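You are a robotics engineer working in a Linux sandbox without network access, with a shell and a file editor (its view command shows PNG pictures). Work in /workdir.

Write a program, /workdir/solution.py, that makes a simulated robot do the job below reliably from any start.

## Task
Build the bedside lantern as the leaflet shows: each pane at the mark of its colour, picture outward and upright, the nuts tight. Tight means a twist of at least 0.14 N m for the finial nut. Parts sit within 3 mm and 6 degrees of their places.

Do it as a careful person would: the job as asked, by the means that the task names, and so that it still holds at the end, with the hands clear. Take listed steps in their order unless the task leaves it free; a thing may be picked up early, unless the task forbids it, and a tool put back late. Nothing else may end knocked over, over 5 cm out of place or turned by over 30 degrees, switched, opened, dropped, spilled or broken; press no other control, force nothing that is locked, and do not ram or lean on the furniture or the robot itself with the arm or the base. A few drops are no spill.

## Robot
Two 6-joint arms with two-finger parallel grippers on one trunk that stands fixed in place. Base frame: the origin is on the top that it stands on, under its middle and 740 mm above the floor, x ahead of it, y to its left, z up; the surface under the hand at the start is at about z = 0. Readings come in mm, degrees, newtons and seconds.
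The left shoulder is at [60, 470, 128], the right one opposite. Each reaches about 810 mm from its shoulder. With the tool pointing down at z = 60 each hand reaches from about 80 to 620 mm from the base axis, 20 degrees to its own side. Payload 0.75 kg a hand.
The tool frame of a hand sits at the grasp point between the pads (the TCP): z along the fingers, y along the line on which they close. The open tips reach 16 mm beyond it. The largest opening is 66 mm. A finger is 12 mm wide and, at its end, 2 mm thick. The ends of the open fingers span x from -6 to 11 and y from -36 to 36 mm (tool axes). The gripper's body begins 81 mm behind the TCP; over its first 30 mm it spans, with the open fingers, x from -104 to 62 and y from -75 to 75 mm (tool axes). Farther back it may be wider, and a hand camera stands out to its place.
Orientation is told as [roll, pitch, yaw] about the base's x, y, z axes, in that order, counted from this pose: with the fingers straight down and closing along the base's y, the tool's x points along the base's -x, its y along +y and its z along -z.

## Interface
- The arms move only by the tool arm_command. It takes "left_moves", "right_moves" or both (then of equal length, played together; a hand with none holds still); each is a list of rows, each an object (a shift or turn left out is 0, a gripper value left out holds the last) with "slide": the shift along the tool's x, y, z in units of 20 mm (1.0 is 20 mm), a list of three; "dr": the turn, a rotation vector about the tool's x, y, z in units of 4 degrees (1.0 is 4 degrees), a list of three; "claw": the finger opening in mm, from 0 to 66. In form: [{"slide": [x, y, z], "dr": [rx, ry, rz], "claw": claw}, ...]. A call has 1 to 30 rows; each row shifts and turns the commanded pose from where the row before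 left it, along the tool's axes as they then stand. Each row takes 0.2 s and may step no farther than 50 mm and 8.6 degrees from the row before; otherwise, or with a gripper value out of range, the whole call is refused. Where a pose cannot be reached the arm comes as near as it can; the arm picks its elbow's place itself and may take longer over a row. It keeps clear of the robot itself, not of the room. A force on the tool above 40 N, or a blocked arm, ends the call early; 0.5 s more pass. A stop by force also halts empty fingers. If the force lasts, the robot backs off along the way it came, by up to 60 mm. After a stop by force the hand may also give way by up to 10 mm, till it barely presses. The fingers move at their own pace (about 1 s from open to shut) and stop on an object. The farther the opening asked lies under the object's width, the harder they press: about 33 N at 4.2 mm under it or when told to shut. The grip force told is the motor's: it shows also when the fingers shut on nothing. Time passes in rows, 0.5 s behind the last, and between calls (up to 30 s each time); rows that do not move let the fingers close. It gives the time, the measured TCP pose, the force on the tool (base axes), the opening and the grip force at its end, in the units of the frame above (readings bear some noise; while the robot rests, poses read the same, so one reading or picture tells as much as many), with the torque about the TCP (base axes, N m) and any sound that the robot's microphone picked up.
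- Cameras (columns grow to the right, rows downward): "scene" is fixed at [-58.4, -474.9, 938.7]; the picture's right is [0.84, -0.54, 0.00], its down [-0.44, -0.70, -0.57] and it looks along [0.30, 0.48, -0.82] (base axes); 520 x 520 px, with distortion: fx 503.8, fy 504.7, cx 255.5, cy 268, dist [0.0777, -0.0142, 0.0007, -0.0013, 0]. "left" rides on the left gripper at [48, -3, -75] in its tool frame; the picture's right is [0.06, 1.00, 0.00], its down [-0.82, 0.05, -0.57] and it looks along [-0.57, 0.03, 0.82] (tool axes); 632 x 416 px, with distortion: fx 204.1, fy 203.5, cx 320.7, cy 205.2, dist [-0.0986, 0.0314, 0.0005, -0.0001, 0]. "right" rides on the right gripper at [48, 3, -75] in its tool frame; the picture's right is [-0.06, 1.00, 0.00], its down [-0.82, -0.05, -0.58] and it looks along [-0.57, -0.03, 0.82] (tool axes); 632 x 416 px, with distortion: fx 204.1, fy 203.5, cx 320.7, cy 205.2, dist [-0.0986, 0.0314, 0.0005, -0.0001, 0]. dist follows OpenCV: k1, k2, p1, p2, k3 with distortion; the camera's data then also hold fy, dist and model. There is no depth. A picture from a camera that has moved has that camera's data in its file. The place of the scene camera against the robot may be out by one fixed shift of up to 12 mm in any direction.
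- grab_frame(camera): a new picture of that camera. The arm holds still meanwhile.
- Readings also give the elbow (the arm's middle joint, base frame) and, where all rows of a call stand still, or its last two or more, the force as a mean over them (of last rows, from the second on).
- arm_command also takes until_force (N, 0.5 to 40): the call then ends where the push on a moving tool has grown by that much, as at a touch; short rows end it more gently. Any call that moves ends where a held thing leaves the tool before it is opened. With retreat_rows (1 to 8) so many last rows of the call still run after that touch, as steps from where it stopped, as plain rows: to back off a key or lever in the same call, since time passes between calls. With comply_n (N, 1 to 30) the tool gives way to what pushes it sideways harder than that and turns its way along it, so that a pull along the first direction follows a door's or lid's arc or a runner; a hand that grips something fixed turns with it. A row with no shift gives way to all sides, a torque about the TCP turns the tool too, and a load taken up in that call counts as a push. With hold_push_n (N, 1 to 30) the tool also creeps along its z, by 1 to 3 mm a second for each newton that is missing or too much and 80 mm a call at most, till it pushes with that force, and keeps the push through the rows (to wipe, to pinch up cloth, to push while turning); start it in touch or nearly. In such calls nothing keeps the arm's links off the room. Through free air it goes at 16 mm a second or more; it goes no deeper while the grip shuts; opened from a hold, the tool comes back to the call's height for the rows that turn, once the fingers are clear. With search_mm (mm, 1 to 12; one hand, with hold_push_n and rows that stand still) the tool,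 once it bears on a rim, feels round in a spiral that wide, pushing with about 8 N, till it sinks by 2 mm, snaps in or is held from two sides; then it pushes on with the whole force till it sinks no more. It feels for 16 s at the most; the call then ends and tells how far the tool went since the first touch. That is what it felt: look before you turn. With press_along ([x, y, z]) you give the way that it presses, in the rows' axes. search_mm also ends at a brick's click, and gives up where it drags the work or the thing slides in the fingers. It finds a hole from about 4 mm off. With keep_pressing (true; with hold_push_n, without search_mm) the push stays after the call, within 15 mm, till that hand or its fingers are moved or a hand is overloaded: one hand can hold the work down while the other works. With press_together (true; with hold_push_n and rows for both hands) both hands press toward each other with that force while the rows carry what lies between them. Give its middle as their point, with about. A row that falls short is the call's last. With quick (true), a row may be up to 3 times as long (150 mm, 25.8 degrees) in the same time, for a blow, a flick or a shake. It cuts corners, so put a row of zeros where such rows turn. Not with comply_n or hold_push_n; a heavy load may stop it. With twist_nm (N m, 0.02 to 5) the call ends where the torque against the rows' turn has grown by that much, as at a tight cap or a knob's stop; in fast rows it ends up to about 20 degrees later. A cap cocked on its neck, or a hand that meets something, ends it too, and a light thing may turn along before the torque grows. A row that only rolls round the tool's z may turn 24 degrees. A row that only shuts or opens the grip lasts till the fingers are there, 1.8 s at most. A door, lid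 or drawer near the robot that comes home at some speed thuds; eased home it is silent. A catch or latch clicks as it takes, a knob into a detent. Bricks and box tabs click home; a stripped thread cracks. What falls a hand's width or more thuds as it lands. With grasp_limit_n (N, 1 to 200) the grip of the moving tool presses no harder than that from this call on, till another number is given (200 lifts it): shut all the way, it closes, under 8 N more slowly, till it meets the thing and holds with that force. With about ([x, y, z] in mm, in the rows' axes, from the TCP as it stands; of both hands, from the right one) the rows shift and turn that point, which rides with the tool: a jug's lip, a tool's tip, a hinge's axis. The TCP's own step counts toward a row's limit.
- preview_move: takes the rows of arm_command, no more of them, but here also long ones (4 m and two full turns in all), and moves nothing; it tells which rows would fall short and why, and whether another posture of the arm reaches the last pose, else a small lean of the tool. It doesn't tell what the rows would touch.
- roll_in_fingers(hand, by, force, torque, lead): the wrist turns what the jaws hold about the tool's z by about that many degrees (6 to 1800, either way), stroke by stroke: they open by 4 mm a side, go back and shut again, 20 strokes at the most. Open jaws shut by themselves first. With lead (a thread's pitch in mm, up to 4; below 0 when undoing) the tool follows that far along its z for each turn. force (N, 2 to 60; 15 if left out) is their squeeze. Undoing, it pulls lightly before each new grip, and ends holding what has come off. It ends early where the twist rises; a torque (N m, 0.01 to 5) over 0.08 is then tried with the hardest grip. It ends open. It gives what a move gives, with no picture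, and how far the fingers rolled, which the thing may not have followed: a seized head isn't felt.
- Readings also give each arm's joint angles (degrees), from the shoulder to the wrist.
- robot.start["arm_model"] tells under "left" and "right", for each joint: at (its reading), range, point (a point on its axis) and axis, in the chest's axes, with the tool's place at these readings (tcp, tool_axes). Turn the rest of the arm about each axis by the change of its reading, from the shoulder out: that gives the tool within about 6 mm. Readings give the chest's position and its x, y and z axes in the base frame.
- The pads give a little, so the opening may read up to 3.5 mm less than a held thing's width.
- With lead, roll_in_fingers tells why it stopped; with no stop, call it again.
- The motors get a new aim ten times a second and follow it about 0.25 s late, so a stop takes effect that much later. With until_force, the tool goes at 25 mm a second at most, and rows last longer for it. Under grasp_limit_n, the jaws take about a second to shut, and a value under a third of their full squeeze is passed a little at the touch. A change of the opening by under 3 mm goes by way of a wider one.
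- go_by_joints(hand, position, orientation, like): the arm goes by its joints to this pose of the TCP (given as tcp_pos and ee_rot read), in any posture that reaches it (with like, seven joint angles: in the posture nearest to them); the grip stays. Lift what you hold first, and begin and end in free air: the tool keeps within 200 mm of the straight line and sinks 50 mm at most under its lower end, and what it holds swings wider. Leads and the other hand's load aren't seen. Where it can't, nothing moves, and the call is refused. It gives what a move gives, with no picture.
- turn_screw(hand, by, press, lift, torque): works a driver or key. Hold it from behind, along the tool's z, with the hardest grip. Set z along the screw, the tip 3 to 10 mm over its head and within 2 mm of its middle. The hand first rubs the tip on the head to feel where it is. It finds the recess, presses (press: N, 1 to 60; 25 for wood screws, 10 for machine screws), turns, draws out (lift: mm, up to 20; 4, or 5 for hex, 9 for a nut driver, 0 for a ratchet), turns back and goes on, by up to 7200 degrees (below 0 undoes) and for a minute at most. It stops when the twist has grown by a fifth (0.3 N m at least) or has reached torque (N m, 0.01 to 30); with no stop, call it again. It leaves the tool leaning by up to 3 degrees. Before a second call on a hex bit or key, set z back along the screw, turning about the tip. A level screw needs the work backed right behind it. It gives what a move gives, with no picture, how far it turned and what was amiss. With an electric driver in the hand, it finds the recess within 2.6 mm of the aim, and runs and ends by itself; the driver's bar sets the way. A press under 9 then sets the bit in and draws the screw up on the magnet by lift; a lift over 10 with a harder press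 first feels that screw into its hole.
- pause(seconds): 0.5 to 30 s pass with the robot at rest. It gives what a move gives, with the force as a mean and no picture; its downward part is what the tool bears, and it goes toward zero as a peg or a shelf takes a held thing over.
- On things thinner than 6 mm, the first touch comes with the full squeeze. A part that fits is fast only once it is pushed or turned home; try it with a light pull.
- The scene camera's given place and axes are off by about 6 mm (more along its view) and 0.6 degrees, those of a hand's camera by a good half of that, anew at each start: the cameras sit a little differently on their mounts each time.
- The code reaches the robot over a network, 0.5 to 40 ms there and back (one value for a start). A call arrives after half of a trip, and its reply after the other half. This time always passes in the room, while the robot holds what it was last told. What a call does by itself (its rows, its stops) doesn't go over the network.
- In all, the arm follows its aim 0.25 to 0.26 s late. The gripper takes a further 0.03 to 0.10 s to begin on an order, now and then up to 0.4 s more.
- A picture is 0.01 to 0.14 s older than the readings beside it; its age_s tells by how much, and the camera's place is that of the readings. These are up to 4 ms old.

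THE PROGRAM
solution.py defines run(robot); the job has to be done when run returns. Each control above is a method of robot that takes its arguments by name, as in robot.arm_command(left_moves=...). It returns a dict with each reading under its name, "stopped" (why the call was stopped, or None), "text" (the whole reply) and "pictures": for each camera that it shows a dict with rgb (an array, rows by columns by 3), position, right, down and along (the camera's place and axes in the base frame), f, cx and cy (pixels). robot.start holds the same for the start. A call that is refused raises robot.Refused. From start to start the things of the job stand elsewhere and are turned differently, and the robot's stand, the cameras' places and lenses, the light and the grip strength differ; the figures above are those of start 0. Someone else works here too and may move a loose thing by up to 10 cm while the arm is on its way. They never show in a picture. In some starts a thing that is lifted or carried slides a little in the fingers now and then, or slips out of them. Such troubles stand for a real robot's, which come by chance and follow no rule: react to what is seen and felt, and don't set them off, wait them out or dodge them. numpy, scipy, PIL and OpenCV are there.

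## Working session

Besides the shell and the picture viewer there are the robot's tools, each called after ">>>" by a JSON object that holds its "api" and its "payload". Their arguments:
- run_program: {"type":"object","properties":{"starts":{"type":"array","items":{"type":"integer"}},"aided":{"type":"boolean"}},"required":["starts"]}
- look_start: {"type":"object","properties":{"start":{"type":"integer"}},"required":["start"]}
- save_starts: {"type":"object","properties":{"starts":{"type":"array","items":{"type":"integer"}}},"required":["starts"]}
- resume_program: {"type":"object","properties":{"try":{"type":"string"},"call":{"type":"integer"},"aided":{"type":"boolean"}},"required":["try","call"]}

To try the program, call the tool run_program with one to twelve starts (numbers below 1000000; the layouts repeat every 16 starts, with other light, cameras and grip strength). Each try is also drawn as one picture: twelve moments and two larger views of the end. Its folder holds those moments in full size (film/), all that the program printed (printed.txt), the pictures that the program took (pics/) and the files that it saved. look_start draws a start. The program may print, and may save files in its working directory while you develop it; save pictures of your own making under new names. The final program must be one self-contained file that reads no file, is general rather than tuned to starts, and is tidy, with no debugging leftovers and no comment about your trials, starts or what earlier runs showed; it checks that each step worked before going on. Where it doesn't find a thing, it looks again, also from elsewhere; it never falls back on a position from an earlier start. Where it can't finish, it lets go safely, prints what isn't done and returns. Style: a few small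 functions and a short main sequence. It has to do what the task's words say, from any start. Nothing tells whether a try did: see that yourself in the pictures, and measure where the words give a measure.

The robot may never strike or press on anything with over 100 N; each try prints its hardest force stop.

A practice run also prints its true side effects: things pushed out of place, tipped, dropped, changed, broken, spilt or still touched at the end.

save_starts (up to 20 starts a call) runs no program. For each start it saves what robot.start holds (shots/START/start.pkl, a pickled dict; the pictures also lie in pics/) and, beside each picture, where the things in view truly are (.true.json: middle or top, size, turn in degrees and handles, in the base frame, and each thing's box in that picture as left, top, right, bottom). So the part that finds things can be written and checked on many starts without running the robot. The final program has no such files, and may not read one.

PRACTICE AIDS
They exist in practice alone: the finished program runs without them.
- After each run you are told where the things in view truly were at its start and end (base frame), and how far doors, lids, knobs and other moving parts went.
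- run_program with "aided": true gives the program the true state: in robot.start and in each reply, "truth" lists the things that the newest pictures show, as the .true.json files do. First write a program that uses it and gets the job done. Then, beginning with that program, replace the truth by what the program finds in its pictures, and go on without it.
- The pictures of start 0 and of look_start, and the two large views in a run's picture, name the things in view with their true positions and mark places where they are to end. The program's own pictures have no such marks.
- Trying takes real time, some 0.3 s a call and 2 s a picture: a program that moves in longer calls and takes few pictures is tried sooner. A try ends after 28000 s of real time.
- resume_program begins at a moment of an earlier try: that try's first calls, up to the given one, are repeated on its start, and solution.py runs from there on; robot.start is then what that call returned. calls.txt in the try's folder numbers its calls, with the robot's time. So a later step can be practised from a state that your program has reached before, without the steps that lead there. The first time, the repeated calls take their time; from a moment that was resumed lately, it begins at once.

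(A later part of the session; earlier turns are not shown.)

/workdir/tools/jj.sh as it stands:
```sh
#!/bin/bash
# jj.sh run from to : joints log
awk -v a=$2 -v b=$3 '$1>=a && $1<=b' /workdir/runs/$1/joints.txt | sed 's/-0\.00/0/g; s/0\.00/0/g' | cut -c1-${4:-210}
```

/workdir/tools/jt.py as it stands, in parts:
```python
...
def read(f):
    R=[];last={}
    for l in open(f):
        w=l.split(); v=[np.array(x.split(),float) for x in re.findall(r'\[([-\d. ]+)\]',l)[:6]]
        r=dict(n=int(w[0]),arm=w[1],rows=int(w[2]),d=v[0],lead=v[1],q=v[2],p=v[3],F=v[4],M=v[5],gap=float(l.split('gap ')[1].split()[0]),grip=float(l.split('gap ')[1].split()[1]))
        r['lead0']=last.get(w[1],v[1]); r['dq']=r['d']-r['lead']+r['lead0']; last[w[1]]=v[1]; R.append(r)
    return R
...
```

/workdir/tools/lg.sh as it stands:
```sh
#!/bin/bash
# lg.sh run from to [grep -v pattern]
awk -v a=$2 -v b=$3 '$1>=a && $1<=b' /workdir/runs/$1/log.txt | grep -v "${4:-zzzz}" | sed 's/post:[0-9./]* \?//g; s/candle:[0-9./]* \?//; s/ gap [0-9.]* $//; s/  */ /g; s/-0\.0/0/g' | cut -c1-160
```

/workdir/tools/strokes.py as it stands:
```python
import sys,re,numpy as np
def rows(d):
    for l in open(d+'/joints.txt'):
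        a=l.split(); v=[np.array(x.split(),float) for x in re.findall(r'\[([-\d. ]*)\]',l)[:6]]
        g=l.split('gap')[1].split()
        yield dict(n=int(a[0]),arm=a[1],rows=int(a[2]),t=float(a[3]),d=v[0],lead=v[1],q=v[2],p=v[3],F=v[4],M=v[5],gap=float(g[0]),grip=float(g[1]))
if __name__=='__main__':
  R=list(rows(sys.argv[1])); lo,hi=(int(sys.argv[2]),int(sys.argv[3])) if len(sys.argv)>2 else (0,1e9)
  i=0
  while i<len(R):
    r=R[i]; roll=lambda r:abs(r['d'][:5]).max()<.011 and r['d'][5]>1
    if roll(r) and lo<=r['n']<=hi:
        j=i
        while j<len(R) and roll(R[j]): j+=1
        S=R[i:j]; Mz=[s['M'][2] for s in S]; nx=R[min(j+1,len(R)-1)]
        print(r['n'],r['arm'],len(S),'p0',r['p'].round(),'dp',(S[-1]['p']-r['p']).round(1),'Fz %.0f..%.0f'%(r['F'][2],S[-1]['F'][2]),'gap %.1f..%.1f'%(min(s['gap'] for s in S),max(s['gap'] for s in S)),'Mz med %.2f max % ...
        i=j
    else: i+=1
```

```bash
cd /workdir && tools/jj.sh 050_start126 1490 1546 190; tools/lg.sh 050_start126 1470 1556
```

```text
1493 r 4 1570.6 d [-0.61 -7.34 12.88 -0.43 -8.14 -0.51] lead [-0.38 -2.04 0.38 0.02 -0.17 -0.15] q [57 20 73 4 84 -157] p [275.7 -111.2 203.1] F [5 6 1] M [-0.08 0.13 -0.01] gap 18.9 32.9
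1494 r 2 1571.5 d [-0.30 1.90 -0.73 0.35 0.38 -0.17] lead [-0.26 -0.35 -0.53 0.06 0.40 -0.26] q [57 20 73 4 84 -157] p [277.6 -112.0 200.6] F [-1 -2 0] M [-0.19 -0.01 -0.02] gap 18.9 33.0
1495 r 2 1572.5 d [0.24 1.31 -0.70 -0.24 0.45 -0.10] lead [0 -0.43 -0.89 -0.20 0.58 -0.06] q [57 22 73 4 84 -157] p [278.6 -110.4 192.2] F [-5 -6 -3] M [0.14 -0.10 0] gap 18.9 32.9
1498 r 3 1573.8 d [0 0.51 0 0 0 0] lead [-0.05 -0.68 -0.44 -0.11 0.08 0.15] q [57 23 72 4 85 -157] p [279.1 -109.4 188.9] F [-3 -5 -2] M [0.04 0 0.01] gap 18.9 33.2
1499 r 3 1574.9 d [0 -0.01 0 0.10 0.16 0.27] lead [-0.04 -0.76 -0.35 -0.05 0.15 0.13] q [57 23 72 4 85 -157] p [279.1 -109.3 188.9] F [-1 -2 -0] M [0.01 0.03 0] gap 18.9 32.3
1500 r 3 1576.0 d [0 -0.01 0 0.09 0.18 0.03] lead [-0.04 -0.77 -0.34 0.04 0.34 -0.05] q [57 23 72 4 85 -157] p [279.1 -109.3 188.9] F [-1 -3 -1] M [-0.01 0 0.07] gap 18.9 33.0
1501 r 3 1577.1 d [0 -0.01 0 0.08 0.20 -0.13] lead [0.01 -0.78 -0.34 0.09 0.20 0.05] q [57 23 72 4 85 -157] p [278.7 -110.4 188.9] F [-2 -3 -2] M [0.16 -0.05 -0.01] gap 18.9 33.0
1502 r 3 1578.4 d [0 0 0 0.13 -0.07 0.01] lead [-0.08 -0.77 -0.35 -0.09 0.16 -0.01] q [57 23 72 4 85 -157] p [277.3 -109.4 188.9] F [-3 -5 -2] M [0.16 -0.13 0] gap 18.9 33.3
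1503 r 3 1579.5 d [0 0 0 -0.25 -0.05 0.03] lead [-0.08 -0.89 -0.12 0.06 -0.05 -0.11] q [57 23 72 4 85 -157] p [278.7 -109.7 189.2] F [-4 -7 -2] M [0.13 -0.10 0.01] gap 18.9 33.1
1504 r 3 1580.6 d [0 0.42 0 0 0 0] lead [-0.11 -0.88 -0.19 0.13 0.06 0.17] q [57 23 72 4 85 -157] p [279.0 -109.3 185.8] F [-3 -5 -2] M [0.16 -0.10 0.02] gap 18.9 33.5
1505 r 3 1581.8 d [0 0 0 0.08 0.06 0.18] lead [-0.09 -0.93 -0.13 0.17 0.03 0.06] q [57 23 72 4 85 -157] p [279.0 -109.3 185.8] F [-2 -2 -1] M [0.04 0.02 -0.01] gap 18.9 32.9
1506 r 3 1582.9 d [0 0 0 0.08 0.06 -0.07] lead [-0.10 -0.93 -0.13 0.25 0.08 0.18] q [57 23 72 4 85 -157] p [278.9 -109.3 185.8] F [-1 -4 -1] M [-0.01 0.05 0] gap 18.9 33.1
1507 r 3 1584.0 d [0 0.41 0 0 0 0] lead [-0.11 -0.76 -0.18 0.21 0.08 -0.22] q [57 23 72 4 85 -157] p [278.8 -109.2 183.8] F [-3 -6 -2] M [0.14 -0.08 -0.02] gap 18.9 33.1
1508 r 3 1585.1 d [0 0.40 0 0 0 0] lead [-0.05 -0.83 -0.09 0.24 0.01 -0.06] q [57 24 72 4 85 -157] p [279.5 -109.0 180.8] F [-1 -1 2] M [-0.13 -0.02 0.01] gap 18.9 33.7
1509 r 2 1586.0 d [0 0.06 1.44 0 -0.85 -0.01] lead [0.10 -0.42 0.61 0.12 0.03 0.05] q [56 24 73 4 85 -157] p [279.9 -109.7 179.5] F [4 3 12] M [-0.20 0.14 0.01] gap 18.6 33.3
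1514 r 2 1587.3 d [-0.11 -0.72 -1.09 -0.04 0.03 -0.10] lead [-0.02 -1.12 -0.48 0.08 0.05 -0.06] q [56 24 73 4 85 -157] p [279.9 -109.7 179.5] F [-3 -5 -3] M [0.08 -0.02 0] gap 18.6 32.7
1515 r 1 1588.0 d [0 1.20 0.60 0 0 0] lead [-0.01 0.06 0.10 0.08 0.08 -0.05] q [56 24 73 4 85 -157] p [280.0 -109.7 179.3] F [-2 -3 9] M [-0.13 0.08 0.02] gap 18.6 33.3
1516 r 1 1588.7 d [0 0.36 0.18 0 0 0] lead [-0.10 0.26 0.30 0.13 0.10 -0.15] q [57 24 73 4 84 -157] p [279.7 -109.2 178.2] F [-2 -6 12] M [-0.06 0.04 0.06] gap 18.0 32.5
1517 r 3 1589.8 d [0.10 0 0 -0.13 -0.10 45.00] lead [-0.01 0.21 0.32 -0.03 0.03 0.49] q [57 24 73 4 84 -112] p [280.1 -109.7 178.0] F [-1 -5 11] M [-0.01 0.11 0.01] gap 17.7 32.9
1518 r 3 1590.9 d [0.01 0 0 0.03 -0.03 45.00] lead [-0.01 0.06 0.50 0.03 -0.06 0.26] q [57 24 72 4 85 -67] p [280.3 -110.1 177.8] F [-1 -4 11] M [-0.06 0.12 -0.02] gap 17.7 32.9
1519 r 3 1592.0 d [0.01 0 0 -0.03 0.06 45.00] lead [0.01 0.04 0.49 0.06 0.09 0.63] q [57 24 72 4 84 -23] p [279.9 -110.5 177.7] F [-2 -3 10] M [-0.02 0 0.03] gap 17.7 33.1
1520 r 3 1593.2 d [-0.01 0 0 -0.06 -0.09 45.00] lead [0.02 0.03 0.43 0.07 0.04 0.46] q [57 24 72 4 84 23] p [279.2 -110.6 177.3] F [-1 -4 9] M [0.07 0.01 0.02] gap 17.7 33.0
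1521 r 3 1594.4 d [-0.02 0 0 -0.07 -0.04 45.00] lead [0.04 -0.04 0.50 0 -0.14 0.45] q [56 24 72 4 85 68] p [278.9 -110.1 177.1] F [-3 -5 9] M [0.20 -0.08 0.05] gap 17.7 33.1
1522 r 3 1595.5 d [-0.04 0 0 0 0.14 45.00] lead [0.02 0 0.43 -0.03 -0.14 0.45] q [56 24 72 4 85 113] p [278.8 -109.8 177.1] F [0 -0 14] M [0 0.02 0.05] gap 17.7 33.1
1523 r 3 1596.6 d [-0.02 0 0 0.03 0.14 45.00] lead [-0.05 -0.01 0.41 0.01 -0.03 0.64] q [57 24 72 4 85 157] p [279.2 -109.3 176.9] F [-1 -3 9] M [0.07 -0.11 0.04] gap 17.7 32.8
1524 r 2 1597.5 d [0.05 0 0 -0.01 0.03 1.92] lead [0.04 0.01 0.38 -0.10 0.02 0.51] q [56 24 72 4 85 159] p [279.2 -109.3 176.8] F [-1 -2 10] M [0.07 -0.02 0.02] gap 17.7 33.2
1525 r 3 1598.6 d [-0.04 -1.10 -0.88 0.10 -0.02 -0.51] lead [-0.01 -1.10 -0.45 0 -0.03 -0.21] q [57 24 72 4 85 160] p [279.2 -109.2 177.0] F [-4 -7 -6] M [0.25 -0.09 -0.01] gap 17.7 32.9
1526 r 3 1599.9 d [0 0 0 0 0 0] lead [0 -1.17 0 -0.01 -0.09 -0.21] q [56 24 72 4 85 160] p [280.0 -107.8 178.8] F [-3 -5 -3] M [0.18 -0.07 -0.01] gap 35.6 0.0
1527 r 15 1603.4 d [0 0 0 0 0.09 -319.49] lead [-0.08 -1.21 0.03 0.15 -0.08 -0.48] q [57 24 72 4 85 -160] p [280.8 -108.1 178.7] F [-2 -4 -3] M [0.19 -0.05 -0.01] gap 35.6 0.0
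1529 r 1 1604.2 d [0.28 -2.33 3.08 -0.25 -2.83 0.27] lead [0.09 -1.99 0.24 -0.12 0.10 -0.03] q [57 23 75 4 82 -160] p [278.7 -109.8 175.1] F [5 7 2] M [-0.15 0.13 0] gap 35.6 0.0
1530 r 1 1605.0 d [0.05 -0.35 0.08 -0.09 0.30 0.06] lead [0.14 -1.93 0.08 -0.23 0.46 0.03] q [57 22 75 4 82 -160] p [278.1 -110.7 176.8] F [4 7 -0] M [0.11 -0.02 0] gap 35.6 0.1
1531 r 3 1606.5 d [0 0 0 0 0 0] lead [0.07 -1.92 0.08 -0.13 0.41 -0.04] q [57 22 75 4 82 -160] p [277.9 -110.8 177.0] F [5 7 0] M [0 0.08 -0.01] gap 18.0 33.1
1532 r 1 1607.2 d [0 1.11 0.55 0 0 0] lead [0.08 -0.80 0.58 -0.13 0.45 -0.03] q [57 22 75 4 82 -160] p [277.9 -110.9 176.8] F [5 8 7] M [-0.09 0.04 0] gap 18.0 33.4
1533 r 1 1607.9 d [0 0.52 0.26 0 0 0] lead [0.07 -0.21 0.76 -0.10 0.57 -0.05] q [57 22 75 4 82 -160] p [277.9 -110.9 176.8] F [3 5 10] M [0.04 -0.09 0] gap 18.0 33.0
1534 r 1 1608.6 d [0 0.29 0.15 0 0 0] lead [0.07 0.10 0.87 -0.10 0.59 -0.04] q [57 22 75 4 82 -160] p [277.9 -111.0 176.7] F [2 3 11] M [0.07 -0.15 0] gap 18.0 33.3
1535 r 15 1612.1 d [0 0 0 0 0 319.67] lead [0.18 -0.04 0.83 0.19 0.56 0.57] q [57 22 75 3 82 159] p [278.4 -111.9 175.4] F [1 2 13] M [0.14 -0.15 0.06] gap 18.0 32.9
1536 r 3 1613.2 d [-0.18 -1.02 -1.32 -0.19 -0.56 -0.57] lead [-0.01 -1.04 -0.49 0 -0.01 -0.32] q [57 22 75 3 82 160] p [278.3 -111.9 175.6] F [-2 -5 1] M [0.11 -0.04 -0.03] gap 18.0 32.9
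1537 r 3 1614.7 d [0 0 0 0 0 0] lead [-0.02 -1.10 -0.36 0 -0.10 -0.13] q [57 22 75 3 82 160] p [278.4 -111.6 175.9] F [-2 -3 -3] M [0.11 -0.09 -0.03] gap 36.0 0.1
1538 r 15 1618.2 d [0 0 0 0 0.10 -319.43] lead [-0.05 -1.13 -0.01 0.04 -0.12 -0.46] q [57 22 75 3 82 -160] p [279.8 -110.9 177.5] F [-1 -2 -1] M [-0.14 0.07 0.01] gap 36.0 0.0
1540 r 1 1619.1 d [0.16 -0.83 0.72 0.39 0.28 0.09] lead [0.15 -1.90 0.51 0.16 0.17 -0.01] q [57 22 75 4 82 -160] p [278.8 -111.2 176.8] F [4 5 0] M [0.10 -0.20 -0.03] gap 36.0 0.0
1541 r 3 1620.2 d [0 0 0 0.25 0.38 -0.03] lead [0 -1.85 0.43 0.04 0.16 0.24] q [57 22 75 4 82 -160] p [275.9 -111.5 176.8] F [4 4 0] M [0.21 -0.07 -0.04] gap 36.0 0.2
1542 r 3 1621.3 d [0 0 0 -0.27 -0.02 0.34] lead [0.01 -1.87 0.24 -0.20 0.14 0.28] q [57 22 75 4 82 -160] p [275.6 -112.2 175.7] F [2 4 -1] M [0.06 -0.04 0.02] gap 36.0 0.1
1543 r 3 1622.4 d [0 0.01 0 -0.24 -0.19 0.09] lead [-0.03 -1.84 0.22 0.01 0.02 0.08] q [57 22 75 3 82 -160] p [276.7 -112.7 175.7] F [3 4 -0] M [-0.03 0.06 -0.02] gap 36.0 0.1
1544 r 3 1623.5 d [0 0.01 0 0.05 -0.16 -0.10] lead [-0.08 -1.82 0.24 0.07 0.13 0.25] q [57 22 75 3 82 -160] p [277.0 -111.7 175.9] F [4 6 2] M [-0.15 0.09 0.01] gap 36.0 0.1
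1545 r 3 1625.0 d [0 0 0 0 0 0] lead [-0.11 -1.79 0.19 0.07 0.14 0.21] q [57 22 75 3 82 -160] p [276.7 -111.7 175.9] F [3 6 -0] M [-0.05 0.10 0.04] gap 18.0 33.4
1546 r 1 1625.7 d [0 1.14 0.57 0 0 0] lead [-0.11 -0.65 0.75 0.07 0.16 0.21] q [57 22 75 3 82 -160] p [276.7 -111.7 175.8] F [3 6 9] M [-0.13 0.07 0] gap 18.0 33.4
1471 TAKE_HOLD r t 1547.2 gap 18.9 [371.4 -367.2 30.2] [-0.3 0.0 1.9 0.0 0.2 0.0] true[375 -371 21]y171.0t0 d[3 -4 -1]
1473 along 30.5 at [2.0 5.2 30.3] [0.2 -0.4 -0.1] F [-0 1 -4]
1475 look r nut:0.87/0.2
1475 look l
1475 CHECK_HOLD r t 1549.2 gap 18.9 [373.8 -364.1 60.5] [-0.7 0 2.0 0.2 0.7 0] true[377 -366 51]y171.0t0 d[3 -2 -1]
1477 WATCH l t 1559.8 gap 66.0 [402.0 66.8 300.4] [-0.4 -0.1 20.5 0 -179.3 -0.3] true[331 -13 167]y23.0t0 d[46 114 -45]
1479 track r 0.18 [0.0 0.0 0.0 0.0 0.0 0.0] tilt 0.3
1479 track l 0.80 [-19.4 -6.2 0.5 0.2 -0.4 -4.2] tilt 0.2
1479 look r top frame:0.77/0.9 nut:0.90/0.8
1479 look l top frame:0.85/0.1 nut:0.91/0.1 nut:1.00/0.4 nut:0.82/0.2
1481 along 8.7 at [0.6 0.0 8.7] [0.0 -0.3 0] F [-0 0 3]
1482 along 4.4 at [1.2 -0.1 4.2] [0.0 -0.4 0.0] F [0 1 3]
1483 along 1.2 at [0.6 0.0 1.6] [0.0 -0.3 0] F [1 2 2]
1484 along -1.4 at [1.2 -0.2 -1.5] [0.0 -0.4 0] F [1 2 7]
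1485 along -4.5 at [0.8 -0.1 -1.7] [0.0 -0.3 0] F [1 2 12]
1487 along 28.4 at [-1.3 0 28.5] [-0.2 0.0 -0.1] F [0 1 -4]
1488 along 35.0 at [-1.0 -0.1 37.2] [-0.2 0 0.0] F [-1 -0 -5]
1490 track r 0.82 [0.1 1.0 0.2 0.2 0.1 -0.1] tilt 0.1
1490 track l 0.80 [-0.1 -0.7 0.0 -0.1 -0.1 0.0] tilt 0.1
1490 look r top frame:0.77/0.1 nut:0.91/0.2
1490 look l top frame:0.81/0.2 nut:0.92/0.2 nut:0.70/0.2
1492 look r nut:0.75/0.4
1492 look l nut:0.79/0.1
1492 CHECK_HOLD r t 1568.9 gap 18.9 [285.7 -88.7 214.0] [-0.6 0.2 1.2 -0.1 0.6 -0.1] true[290 -91 206]y24.0t0 d[5 -2 -0]
1492 INSERT nut r aside [0.0 0.0 0.0]
1497 track r 0.75 [-0.1 0.4 0.0 0.1 0.1 -0.1] tilt 0.1
1497 track l 0.85 [0 -0.3 0 0 0 0.0] tilt 0.1
1497 look r top frame:0.68/0.1
1497 look l top frame:0.86/0.1 nut:0.92/0.1 nut:0.88/0.1
1497 steer 0 moves, left [-0.4 0.3 0.0 -0.2 -0.2 0.1]
1498 along 7.1 at [-0.3 0.5 7.6] [-0.2 0.1 0.3] F [-3 -5 -2]
1503 steer 5 moves, left [-0.3 0.2 0.3 0.2 -0.8 -0.1]
1504 along 4.9 at [-0.1 0.4 4.5] [0.2 -0.6 0.2] F [-3 -5 -2]
1506 steer 2 moves, left [-0.3 0.2 0 0.3 -0.9 0.1]
1507 along 1.5 at [0 0.1 2.5] [0.3 -1.0 -0.3] F [-3 -6 -2]
1508 along -0.5 at [-0.4 0.7 -0.5] [0.5 -1.4 -0.2] F [-1 -1 2]
1509 along -3.5 at [-0.1 1.3 -1.8] [0.2 -1.0 -0.2] F [4 3 12]
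1511 track r 0.75 [-0.4 0.1 0.0 0 0.1 0.0] tilt 0.1
1511 track l 0.81 [0.1 0 0 -0.1 0 0.0] tilt 0.1
1511 look r top frame:0.66/0.1 
1511 look l top frame:0.80/0.0 nut:0.85/0.1 nut:0.87/0.0
1513 look r nut:0.75/0.1
1513 look l nut:0.79/0.1
1513 CHECK_HOLD r t 1586.0 gap 18.6 [279.6 -109.8 179.7] [-0.5 0.2 0.9 -0.1 0.6 0] true[284 -112 172]y23.0t0 d[5 -2 -0]
1513 INSERTED nut depth 3.3 at [0.3 0.8 -1.3] [0.2 -1.0 -0.2] true[284 -112 172]y23.0t0 d[5 -2 -0]
1513 THREAD True rise 4.8 F [4 3 12]
1513 SET_DOWN r t 1586.0 gap 18.6 [279.6 -109.8 179.7] [-0.5 0.2 0.9 -0.1 0.6 0] true[284 -112 172]y23.0t0 d[5 -2 -0]
1513 VARIANT 33 0
1524 TURN v 2 x 0.9 from 1516 thread 3.37 -> 2.61 twist 0.017
1528 track r 0.74 [0.5 0.1 0.0 -0.1 0.0 0.2] tilt 0.1
1530 steer 0 moves, left [0.2 -0.2 -8.4 0.0 0.0 0.0]
1531 NEW_STROKE r t 1606.5 gap 18.0 [277.9 -110.8 177.0] ecc [0.9 0.2 5.5] lean [0.0 0] rod [278.7 -110.4] yaw -114.9 [55.0 55.0 148.6 0.0 0.0 -30.0] true[284 -
1535 TURN v 0 x 0.9 from 1534 thread 2.61 -> 1.84 twist 0.010
1539 track r 0.73 [0.1 0.1 0.0 0 0 0.1] tilt 0.1
1544 steer 4 moves, left [0.3 -0.2 -8.2 -0.2 -0.2 -0.2]
1545 NEW_STROKE r t 1625.0 gap 18.0 [276.7 -111.7 175.9] ecc [2.5 0.4 5.2] lean [-0.1 0.3] rod [278.9 -110.5] yaw -114.9 [55.0 55.0 147.8 0.0 0.0 -30.0] true[28
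1556 TURN v 1 x 2.5 from 1547 thread 1.84 -> 1.32 twist 0.187
1556 TIGHTEN r t 1635.7 gap 18.0 [280.9 -111.6 175.0] [55.0 55.0 146.0 0.0 0.0 -30.0] true[284 -113 170]y100.0t0 d[5 -2 1]
```

```bash
cd /workdir && tools/jj.sh 050_start126 1446 1460 200; cat > /tmp/hz.py <<'EOF'
import sys,glob,re; sys.path[:0]=['/workdir/tools']
from strokes import *
for d in sorted(glob.glob(f'/workdir/runs/{sys.argv[1]}_start*')):
    R={r['n']:r for r in rows(d)}; bz=9; out=[]; t0=None
    L=open(d+'/log.txt').read().split('\n')
    for i,l in enumerate(L):
        a=l.split()
        if len(a)<2: continue
        if a[1]=='THREAD' and a[2]=='True':
            nx=next((x for x in L[i:] if ' DONE ' in x),None)
            if nx: bz=float(re.search(r'base \[(.*?)\]',nx)[1].split()[2])
            n=max(k for k in R if k<=int(a[0])); out.append('\n   touch %.1f rise %s grip %.0f:'%(R[n]['p'][2]-float(a[4])-bz-146,a[4],R[n]['grip'])); t0=None
        if a[1]=='TURN':
            if t0 is None: t0=float(a[9])
            r=R[int(a[0])]; tw=float(a[-1]); h=r['p'][2]-bz-146
            out.append('%.1f'%h+('(%.2f@%.1f)'%(tw,t0-float(a[11])) if tw>.08 else ''))
    print(d[14:],*out)
EOF
python3 /tmp/hz.py 050
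```

```text
1446 r 2 1514.3 d [0 0 0 0 0.25 15.00] lead [0.19 -0.64 1.08 0.19 -0.10 1.32] q [70 42 45 3 93 124] p [220.5 12.8 175.6] F [0 1 10] M [0.07 -0.12 0.16] gap 18.0 33.6
1447 r 2 1515.2 d [0 0 0 0 0.10 5.00] lead [0.12 -0.61 0.85 0.23 0.08 0.76] q [70 42 45 3 92 130] p [220.0 12.5 174.7] F [1 2 5] M [-0.03 0.06 0.13] gap 18.0 32.9
1448 r 2 1516.1 d [0 0 0 0 -0.08 5.00] lead [0.12 -0.63 0.84 0.21 0 1.56] q [70 42 45 3 92 134] p [219.9 12.5 174.5] F [2 3 9] M [-0.04 0.07 0.18] gap 17.7 33.2
1449 r 2 1517.0 d [0 0 0 0 0 5.00] lead [0.09 -0.65 0.88 0.24 -0.09 1.73] q [70 42 45 3 93 139] p [219.7 12.5 174.5] F [-1 -5 3] M [0.11 -0.03 0.22] gap 17.7 32.6
1450 r 2 1517.9 d [0 0 0 0 0.09 5.00] lead [0.08 -0.71 0.95 0.24 -0.09 2.02] q [70 42 45 3 93 143] p [219.7 12.5 174.4] F [3 6 10] M [-0.20 0.11 0.24] gap 17.7 33.2
1451 r 2 1518.8 d [0 0 0 0 0.09 5.00] lead [0.11 -0.66 0.87 0.17 0.06 2.15] q [70 42 45 3 93 148] p [219.7 12.4 174.4] F [2 5 9] M [-0.21 0.08 0.31] gap 17.7 33.1
1452 r 3 1520.0 d [-0.11 -0.68 -1.37 -0.17 -0.06 -2.15] lead [-0.01 -1.56 -0.13 0.02 -0.36 -0.32] q [70 42 45 3 93 149] p [219.7 12.5 174.4] F [-1 -5 -1] M [-0.14 0.16 -0.02] gap 17.7 33.3
1453 r 3 1521.3 d [0 0 0 0 0 0] lead [-0.17 -1.55 -0.18 -0.03 -0.25 -0.08] q [70 42 45 3 93 148] p [218.3 13.2 174.3] F [-2 -9 -9] M [0.03 0.16 -0.01] gap 35.6 0.0
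1454 r 2 1522.2 d [0.01 0.94 -2.70 0 2.19 -0.05] lead [0.23 -1.37 -1.00 -0.09 0.32 -0.11] q [70 43 43 3 94 148] p [221.7 13.0 177.4] F [-4 -14 -11] M [0.16 0.13 -0.04] gap 35.6 0.1
1455 r 5 1523.7 d [0.51 1.22 -10.58 -0.14 8.87 -0.20] lead [0.08 -0.81 -0.12 -0.05 0.06 -0.08] q [71 43 32 3 104 148] p [216.7 13.8 230.7] F [-4 -11 -5] M [0.18 0 -0.01] gap 35.6 0.0
1456 r 17 1527.8 d [-35.64 -40.63 88.09 -34.69 -51.66 -58.65] lead [-0.37 -0.37 0.31 -0.42 -0.28 0.06] q [36 2 119 -32 52 89] p [354.1 -356.2 105.7] F [0 2 3] M [-0.09 0.13 -0.11] gap 65.7 0.1
1458 r 17 1531.8 d [-39.49 1.21 -1.94 72.56 1.60 -181.65] lead [-0.51 -0.43 -0.53 0.43 0.24 -0.54] q [-4 3 118 40 53 -92] p [367.3 -385.7 105.9] F [-3 0 0] M [-0.08 0.08 0.07] gap 65.7 0.0
1460 r 10 1534.4 d [19.89 3.46 -9.57 -36.23 0.61 90.61] lead [-0.30 -0.55 -0.59 0.25 0.41 -0.43] q [16 7 109 4 54 -1] p [384.3 -363.9 107.6] F [-6 -1 -2] M [0.12 -0.17 -0.06] gap 65.7 0.0
050_start114 
   touch 17.2 rise 4.4 grip 33: 21.0 21.2 18.2 17.0 19.5 19.1 20.1 19.4(0.21@5.4) 
   touch 19.6 rise 4.2 grip 33: 20.5
050_start115 
   touch 17.5 rise 4.7 grip 33: 21.2 18.7 18.4 19.1 18.9 18.0 20.1(0.22@5.3) 
   touch 18.1 rise 4.4 grip 33: 21.3 20.6 19.9 19.5 23.1 18.1 18.4 18.9(0.21@5.4) 
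   touch 17.9 rise 4.5 grip 33: 21.3 21.5 21.1 21.3 20.6 20.7 18.4(0.20@5.3) 
   touch 19.5 rise 4.8 grip 33: 23.8 20.8 20.1 19.2 20.4 20.5 21.0(0.16@5.4) 19.6(0.26@5.5)
050_start116 
   touch 17.4 rise 4.6 grip 32: 21.1 20.4 19.8 19.0 19.5 22.4 19.5(0.21@5.3) 
   touch 18.9 rise 4.0 grip 32: 21.5 18.5 19.8 19.4 18.5 17.6 16.5 17.9(0.19@5.3) 
   touch 16.8 rise 4.4 grip 32: 19.9 21.1 20.3 19.3 19.2 20.9 19.3(0.20@5.4) 
   touch 17.1 rise 5.1 grip 32: 21.3 18.6 19.9 19.0 18.4 17.8 19.7(0.23@5.3)
050_start117 
   touch 17.7 rise 4.5 grip 33: 21.0 20.2 19.1 20.1 18.6 18.3 19.4(0.20@5.3) 
   touch 17.3 rise 4.7 grip 33: 20.5 18.5 20.1 19.9 18.7 20.6 20.3(0.19@5.3)
050_start119 
   touch 19.4 rise 4.6 grip 33: 21.3 21.3 20.6 19.8 22.1 18.6 18.1(0.19@5.3) 
   touch 18.0 rise 4.7 grip 33: 21.7 21.1 20.2 19.5 18.9 17.9 21.2(0.19@5.3) 
   touch 17.4 rise 4.5 grip 33: 20.8 19.6 17.4 19.7 23.0 18.5 17.9(0.26@5.4) 
   touch 18.1 rise 4.9 grip 33: 22.0 21.2 19.0 21.6 19.0 21.9 19.5(0.19@5.3)
050_start120 
   touch 18.0 rise 4.7 grip 33: 21.4 22.0 22.3 20.4 17.8 20.7 19.0 21.4(0.23@5.4) 
   touch 17.8 rise 4.8 grip 33: 21.2 20.4 21.2 21.6 18.1 22.6 19.5(0.22@5.3) 
   touch 16.7 rise 4.8 grip 33: 20.7 20.4 19.2 18.8 20.0 22.5 19.0(0.19@5.3) 
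   touch 17.1 rise 4.8 grip 33: 21.2 20.2 19.7 20.0 20.5 18.9 18.0(0.20@5.4)
050_start121 
   touch 17.5 rise 4.9 grip 33: 19.1 20.0 19.9 20.0 21.9 18.6 22.2(0.17@5.4) 18.3(0.22@5.5) 
   touch 18.9 rise 4.6 grip 33: 21.8 19.3 19.1 23.1 17.5 18.6 22.1 21.3(0.22@5.4) 
   touch 17.7 rise 4.7 grip 33: 20.8 20.3 19.9 19.6 20.9 22.1 20.7(0.21@5.4) 
   touch 18.4 rise 4.8 grip 34: 21.5 20.7 17.5 21.1 17.2 19.0 18.4 17.6 20.5(0.21@5.4)
050_start124 
   touch 17.8 rise 4.8 grip 33: 20.8 19.9 22.7 20.4 22.1 20.5 19.8(0.22@5.3) 
   touch 19.6 rise 5.1 grip 33: 22.6 19.4 19.6 18.1 18.7 21.5 17.1 20.6(0.20@5.7) 
   touch 18.7 rise 4.6 grip 33: 21.5 17.5 19.6 19.3 17.3 19.3 19.5 20.6(0.21@5.4) 
   touch 16.3 rise 5.0 grip 33: 19.6 20.4 20.1 21.4 22.2 21.6 18.7(0.23@5.3)
050_start125
050_start126 
   touch 17.9 rise 4.7 grip 33: 21.1 18.5 19.2 17.5(0.19@2.5) 17.1 18.9 19.1 19.3(0.20@5.5) 
   touch 18.2 rise 4.4 grip 33: 21.6 21.8 18.6 20.1 22.9 19.0 17.6 17.7 18.4(0.23@5.5) 
   touch 17.8 rise 4.8 grip 33: 19.9 18.5 18.1(0.19@2.0) 
   touch 18.5 rise 5.2 grip 33: 22.7 19.3 17.9(0.19@2.3)
050_start127 
   touch 18.1 rise 4.7 grip 33: 21.9 21.2 21.3 19.8 21.5 20.6 21.9(0.20@5.4) 
   touch 20.9 rise 4.8 grip 33: 24.5 18.9 19.0 20.2 19.5 18.1 17.6(0.22@5.4) 
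   touch 17.8 rise 4.3 grip 32: 19.2 19.6 20.4 19.3 21.7 19.1 17.9 19.7(0.23@5.6) 
   touch 15.6 rise 4.6 grip 33: 18.0 22.5 18.7 18.8 16.8 18.8 20.2 19.0(0.21@5.4)
050_start97 
   touch 18.0 rise 4.9 grip 21: 22.4 17.2 20.9 21.5 18.8 21.3 17.9 20.2(0.16@5.4) 19.0 16.5(0.09@5.7) 16.9(0.11@5.8) 17.1 21.2(0.15@6.0) 16.9 19.3(0.17@6.2) 
   touch 18.8 rise 4.6 grip 21: 22.7 19.6 21.0 20.8 20.3 19.4 18.5 19.5 17.7(0.22@2.8) 
   touch 18.7 rise 4.3 grip 21: 22.3 19.4 20.7 20.0 19.0 18.6 18.2(0.14@5.3) 18.2(0.21@5.4) 
   touch 17.2 rise 4.6 grip 22: 21.3 18.2 22.3 17.6 18.6 20.7 17.4 19.9(0.10@3.0) 16.1(0.09@3.2) 17.1(0.13@3.5) 13.9(0.19@3.3)
```

```bash
cd /workdir && tools/jj.sh 050_start126 1461 1481 200; tools/lg.sh 050_start126 1451 1472; ls runs/050_start126/pics | wc -l; ls runs/050_start126/ | grep "^[ot]14[2-8]"
```

```text
1462 l 14 1539.3 d [-40.27 -45.35 26.01 58.44 6.14 -97.51] lead [-1.05 -0.30 0.46 0.30 -0.42 -0.98] q [-54 -29 102 -6 105 12] p [135.7 347.0 282.6] F [2 -2 3] M [-0.15 -0.04 -0.03] gap 66.0 0.0
1463 r 5 1540.8 d [-0.13 6.26 -2.09 -0.17 5.77 17.92] lead [-0.53 -0.51 -0.53 0.18 0.53 0.17] q [16 13 107 4 59 16] p [373.9 -366.5 80.8] F [-5 -1 -1] M [-0.01 -0.19 0.02] gap 35.6 0.1
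1465 r 3 1542.0 d [-0.43 1.57 2.46 0.34 -2.52 0.05] lead [-0.38 -0.62 0.36 -0.20 -0.02 0.11] q [15 15 108 4 57 16] p [369.7 -369.3 64.2] F [1 1 2] M [-0.10 0.15 0.06] gap 35.6 0.1
1466 r 2 1542.9 d [0.29 1.06 0.68 -0.66 -2.15 -0.19] lead [-0.16 -0.66 0.44 -0.08 -0.17 -0.16] q [15 16 109 4 55 16] p [371.8 -370.6 55.2] F [0 1 2] M [-0.01 0.19 -0.01] gap 35.6 0.0
1468 r 3 1544.1 d [0.08 2.19 1.51 0.64 -3.83 -0.38] lead [-0.11 -0.73 0.81 0.12 -0.65 -0.32] q [15 18 110 4 52 16] p [372.0 -369.2 37.5] F [1 1 2] M [-0.09 0.17 0.04] gap 35.6 0.1
1469 r 2 1545.0 d [0.02 1.17 0.62 0.01 -1.78 -0.01] lead [-0.15 -0.37 0.68 0.04 -0.86 -0.35] q [16 19 111 4 51 16] p [370.8 -369.0 29.8] F [-1 -0 14] M [-0.33 0.25 0.02] gap 36.0 0.9
1470 r 2 1545.9 d [0.15 -0.49 -1.06 -0.04 0.86 0.35] lead [-0.06 -0.84 -0.39 0.04 0.08 -0.08] q [16 19 111 4 50 16] p [371.0 -368.7 29.9] F [-4 -2 2] M [-0.15 -0.10 0] gap 36.0 0.3
1471 r 3 1547.2 d [0 0 0 0 0 0] lead [-0.27 -0.80 -0.37 -0.01 0.26 -0.35] q [16 19 111 4 50 16] p [371.4 -367.2 30.2] F [-1 -0 0] M [0.04 0.22 0.03] gap 18.9 33.5
1472 r 1 1547.9 d [0.27 -0.06 -0.01 0.01 -0.26 0.35] lead [-0.37 -0.88 -0.23 0.05 -0.02 -0.40] q [16 19 111 4 50 17] p [371.7 -364.9 30.7] F [-4 -1 0] M [0.07 -0.12 -0.05] gap 18.9 32.7
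1473 r 4 1549.2 d [-0.07 -4.05 -2.73 -0.08 5.94 0.05] lead [-0.43 -1.51 -0.59 0 0.40 -0.28] q [16 16 108 4 56 17] p [373.2 -364.2 60.5] F [-0 1 -4] M [-0.02 -0.18 -0.02] gap 18.9 33.0
1476 r 30 1556.0 d [39.10 5.57 -38.80 -0.37 34.10 -179.81] lead [0.09 -0.70 -0.46 0.11 0.23 -0.12] q [55 20 69 4 90 -163] p [285.3 -126.7 220.3] F [-5 -7 -3] M [0.15 -0.14 -0.03] gap 18.9 33.5
1477 l 15 1559.8 d [25.92 69.12 -61.72 -60.06 -12.70 80.01] lead [-0.13 -0.51 -0.29 -0.60 -0.40 0.27] q [-29 40 41 -65 92 91] p [402.0 66.8 300.4] F [-6 4 -2] M [0.14 0.03 -0.16] gap 66.0 0.0
1480 r 5 1561.7 d [2.50 6.70 -4.61 0.40 -1.88 6.99] lead [0.12 -0.48 -0.91 0.12 0.31 0.12] q [57 27 65 4 88 -156] p [285.1 -90.3 194.5] F [-4 -7 -2] M [-0.13 0.16 0.01] gap 18.9 33.0
1481 r 3 1562.8 d [0 0.09 2.50 0 -1.62 -0.02] lead [0.12 -0.88 0.63 0.14 -0.32 0.08] q [57 27 66 4 87 -156] p [285.3 -90.0 185.8] F [-0 0 3] M [-0.05 0.06 0.02] gap 18.9 32.7
1451 TURN v 1 x 0.9 from 1427 thread -0.51 -> -1.26 twist 0.227
1451 TIGHTEN r t 1518.8 gap 17.7 [219.7 12.4 174.4] [-55.0 -55.0 146.0 0.0 0.0 -15.0] true[225 12 168]y-121.0t0 d[6 -1 -0]
1455 RELEASE r t 1523.7 gap 35.6 [216.7 13.8 230.7] [-55.0 -55.0 146.0 0.0 0.0 -15.0] true[225 12 168]y-121.0t0 d[6 -1 -0]
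1455 DONE nut t 1295.4 cpu 129 base [250.2 -57.3 10.0 0.0 0.3 -110.8]
1461 look r nut:0.83/1.1
1461 look r nut:0.79/0.9
1461 look r nut:0.83/0.5
1461 INSPECT nut True [371.1 -369.3 10.1] tilt 0 true[375 -371 21]y171.0t0 d[4 -2 -1]
1461 PLAN nut [371 -369 10] right lean 0 effort [0, 33] to [283 -129 161] last 0.4 s
1464 look r
1464 look r nut:0.80/0.4
1467 look r
1467 look r nut:0.80/0.6
1468 steer 0 moves, left [-0.2 0.1 -9.3 0.1 0.1 0.1]
1471 TAKE_HOLD r t 1547.2 gap 18.9 [371.4 -367.2 30.2] [-0.3 0.0 1.9 0.0 0.2 0.0] true[375 -371 21]y171.0t0 d[3 -4 -1]
944
o1461r.jpg
o1464r.jpg
o1467r.jpg
o1475l.jpg
o1475r.jpg
o1479l.jpg
o1479r.jpg
t1422r.jpg
t1479r.jpg
```

```bash
cd /workdir && grep -n "INSERTED\|NOTIN\|DONE\|MISHAP\|STOPPED\|PLAN\|SITE" runs/050_start114/log.txt | cut -d: -f2- | cut -c1-170
```

```text
56 PLAN candle [157 -213 21] right lean 40.0 effort [23, 0] to [120 -200 1] STOP 25.6 s
87 INSERTED candle depth 0 at [-0.3 4.2 -0.8] [0.2 -1.3 0.2] true[121 -194 29]y-8.0t0 d[1 2 -0]
97 PLAN candle [120 -196 2] right lean -0.0 effort [0, 2] to [261 13 26] last 1.5 s
140 INSERTED candle depth 4 at [-0.3 0.4 1.8] [0.2 0.7 -0.3] true[262 16 56]y77.0t1 d[1 3 -2]
SITE [260.5 12.1 8.8] from [260.5 12.1 8.8 -0.2 0.1 -90.5]
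144 DONE candle t 182.3 cpu 51 base [260.5 12.1 8.8 -0.2 0.1 -90.5]
144 PLAN post [226 188 9] left lean -30.0 effort [2, 93] to [315 -43 27] last 0.7 s
201 INSERTED post depth 136 at [0.9 -0.1 0.5] [-0.4 0.7 0.0] true[316 -40 87]y-180.0t1 d[-0 3 -0]
205 DONE post t 266.6 cpu 57 base [260.8 13.1 8.7 -0.5 -0.2 -90.2]
205 PLAN post [227 254 9] left lean -20.0 effort [0, 17] to [206 -42 27] last 0.2 s
262 INSERTED post depth 136 at [1.1 -0.2 0.0] [0.0 0.4 0.0] true[206 -40 87]y180.0t0 d[0 2 -0]
266 DONE post t 327.1 cpu 62 base [261.4 13.5 8.9 -0.3 -0.1 -90.5]
266 PLAN post [227 321 9] left lean -10.0 effort [1, 11] to [317 68 27] last 0.4 s
324 INSERTED post depth 136 at [-0.6 -0.1 0.1] [-0.5 0.9 0.1] true[316 70 87]y-90.0t1 d[-1 3 -0]
328 DONE post t 387.1 cpu 67 base [261.0 12.5 9.2 -0.2 -0.1 -90.4]
328 PLAN post [228 387 9] left lean -0.0 effort [2, 4] to [206 68 27] last 0.2 s
379 INSERTED post depth 136 at [-0.7 -0.4 0.0] [0.5 0.1 0.7] true[206 70 87]y-90.0t1 d[0 2 -1]
383 DONE post t 438.2 cpu 71 base [260.4 13.0 9.6 -0.1 0.3 -90.4]
383 PLAN green pane [328 353 9] left lean -10.0 effort [14, 5] to [206 13 32] STOP 1.3 s
440 INSERTED green pane depth 116 at [-0.5 -0.1 -0.4] [1.0 0.4 -0.3] true[206 13 88]y90.0t0 d[-0 0 -1]
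444 PLAN green pane [206 13 32] right lean -10.0 effort [18, 10] to [261 -42 32] last 0.5 s
498 INSERTED green pane depth 116 at [-0.1 -0.1 -0.6] [-0.1 -0.8 0.0] true[261 -39 88]y0.0t1 d[-0 3 -1]
502 DONE green pane t 530.9 cpu 82 base [260.8 11.6 10.1 -0.4 0.3 -90.3]
502 PLAN blue pane [448 217 10] left lean 10.0 effort [0, 60] to [316 11 32] last 0.5 s
549 NOTIN blue pane depth 116 at [3.9 1.8 116.9] [-0.8 0.3 0.0] true[320 13 204]y90.0t0 d[-0 4 -2]
576 NOTIN blue pane depth 116 at [-3.1 -3.4 112.3] [5.9 1.0 -0.3] true[315 14 199]y90.0t7 d[-0 5 -2]
601 NOTIN blue pane depth 116 at [-1.9 -2.8 112.4] [6.8 0.2 -1.1] true[315 12 198]y89.0t8 d[-0 4 -3]
632 NOTIN blue pane depth 116 at [10.6 3.7 112.8] [-7.7 0.7 0.6] true[322 13 199]y91.0t7 d[0 4 -2]
656 NOTIN blue pane depth 116 at [-3.7 -4.5 110.2] [9.4 1.0 -0.8] true[315 12 196]y90.0t10 d[1 5 -3]
684 NOTIN blue pane depth 116 at [0.0 -3.1 112.2] [5.8 0.6 -1.2] true[316 11 199]y89.0t7 d[1 4 -2]
711 NOTIN blue pane depth 116 at [-2.1 0.5 112.2] [6.7 1.1 -0.4] true[320 12 199]y90.0t7 d[0 4 -2]
740 NOTIN blue pane depth 116 at [-1.4 -0.6 111.9] [4.6 1.4 1.1] true[319 14 199]y91.0t5 d[-0 4 -2]
780 NOTIN blue pane depth 116 at [11.2 2.8 112.6] [-8.1 1.2 0.0] true[322 13 199]y91.0t8 d[-0 3 -2]
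810 NOTIN blue pane depth 116 at [-3.0 -2.4 112.0] [7.5 1.0 -0.6] true[317 13 198]y90.0t9 d[0 4 -2]
810 MISHAP in set_down the blue pane does not go in
842 NOTIN blue pane depth 16 at [1.2 2.2 10.9] [-1.7 0.6 -0.3] true[440 218 78]y-90.0t2 d[-4 1 1]
873 NOTIN blue pane depth 16 at [3.1 0.2 10.5] [-0.1 1.4 -0.6] true[441 218 78]y-90.0t3 d[-4 1 1]
906 NOTIN blue pane depth 16 at [-0.3 0.1 11.1] [-1.0 0.6 -0.1] true[439 218 78]y-90.0t3 d[-4 2 1]
935 NOTIN blue pane depth 16 at [0.8 2.0 10.3] [-0.9 0.2 -0.5] true[441 219 78]y-90.0t2 d[-3 1 1]
964 NOTIN blue pane depth 16 at [-0.2 0.6 9.9] [-1.4 0.6 -0.6] true[439 217 78]y-90.0t2 d[-4 1 2]
995 NOTIN blue pane depth 16 at [1.0 0.3 10.1] [-0.8 0.1 -0.4] true[441 217 78]y-90.0t2 d[-4 1 1]
1029 NOTIN blue pane depth 16 at [3.0 2.7 10.3] [-0.9 1.4 -0.5] true[440 219 78]y-90.0t3 d[-5 1 1]
1058 NOTIN blue pane depth 16 at [-1.7 -1.3 10.2] [-0.9 -0.3 -0.2] true[439 217 78]y-90.0t2 d[-3 2 1]
1090 NOTIN blue pane depth 16 at [3.4 -0.2 3.8] [-0.4 1.0 -0.4] true[443 218 66]y-90.0t3 d[-3 2 -4]
1126 NOTIN blue pane depth 16 at [-0.7 2.0 10.5] [-1.3 0.8 -0.5] true[439 219 78]y-90.0t3 d[-3 2 1]
1126 MISHAP in set_down the blue pane does not go in
1153 NOTIN blue pane depth 116 at [10.8 4.1 110.3] [-5.5 1.4 0.6] true[324 9 200]y91.0t7 d[1 2 1]
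1186 NOTIN blue pane depth 116 at [2.7 1.9 114.2] [0.9 0.5 1.4] true[321 12 202]y90.0t2 d[-1 4 -1]
1228 NOTIN blue pane depth 116 at [1.6 -1.0 27.9] [-0.3 1.2 0.2] true[321 12 114]y90.0t1 d[0 3 -3]
1256 NOTIN blue pane depth 116 at [14.4 5.2 109.1] [-9.8 1.2 1.2] true[327 9 198]y92.0t11 d[0 3 1]
1283 NOTIN blue pane depth 116 at [16.3 5.8 108.0] [-11.8 1.1 0.5] true[328 9 197]y91.0t13 d[1 2 2]
1312 NOTIN blue pane depth 116 at [7.1 3.5 106.1] [-15.1 0.1 -0.8] true[323 8 196]y89.0t11 d[-1 2 -2]
1349 INSERTED blue pane depth 116 at [0.7 1.4 0.0] [0.3 -0.2 0.2] true[323 10 88]y89.0t0 d[0 3 -0]
1365 PLAN blue pane [323 8 31] left lean -20.0 effort [51, 53] to [323 8 31] last 0.8 s
1381 DONE blue pane t 1327.3 cpu 144 base [267.2 10.1 8.5 -0.0 0.2 -91.8]
1381 PLAN yellow pane [327 218 9] left lean -10.0 effort [0, 7] to [212 12 31] last 0.6 s
1433 INSERTED yellow pane depth 116 at [1.9 0.3 0.7] [-0.4 -0.4 0.1] true[211 9 88]y-90.0t0 d[-1 3 -1]
1437 DONE yellow pane t 1378.0 cpu 150 base [265.7 8.3 8.9 -0.3 0.2 -90.2]
1437 PLAN red pane [448 352 9] left lean 10.0 effort [0, 9] to [266 63 31] last 0.5 s
1495 INSERTED red pane depth 116 at [-1.1 0.1 0.6] [0.2 -0.9 0.3] true[268 61 89]y-180.0t1 d[-0 1 -0]
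1499 DONE red pane t 1440.5 cpu 155 base [267.2 4.6 9.1 -0.2 0.3 -90.3]
1499 PLAN top frame [409 -159 20] right lean -0.0 effort [0, 0] to [268 4 147] last 0.3 s
1542 INSERTED top frame depth 16 at [-0.1 -0.5 0.4] [0.1 0.0 -0.1] true[267 7 151]y180.0t0 d[-1 2 -0]
1546 DONE top frame t 1464.9 cpu 160 base [267.6 4.1 8.7 -0.6 0.0 -90.3]
1552 PLAN nut [229 -258 9] right lean -0.0 effort [0, 47] to [323 -50 159] last 0.6 s
1606 INSERTED nut depth 3.3 at [0.1 -0.7 -0.4] [0.8 -0.4 -0.1] true[322 -48 172]y144.0t0 d[0 3 1]
1782 DONE nut t 1524.8 cpu 166 base [265.8 1.8 9.0 -0.3 0.3 -91.7]
1788 PLAN nut [296 -252 8] right lean -0.0 effort [0, 11] to [209 4 156] STOP 5.1 s
1820 INSERTED nut depth 0 at [0.9 1.0 -0.0] [-1.0 -0.7 -0.3] true[210 5 167]y-8.0t1 d[-1 4 -1]
1824 PLAN nut [210 2 156] left lean -0.0 effort [9, 45] to [325 53 160] last 0.7 s
1881 INSERTED nut depth 3.3 at [-0.6 -1.0 0.4] [0.2 -0.3 0.2] true[324 57 172]y-107.0t0 d[-0 3 0]
1895 MISHAP in new_stroke the base is not where it was
1895 MISHAP in tighten the base is not where it was
```

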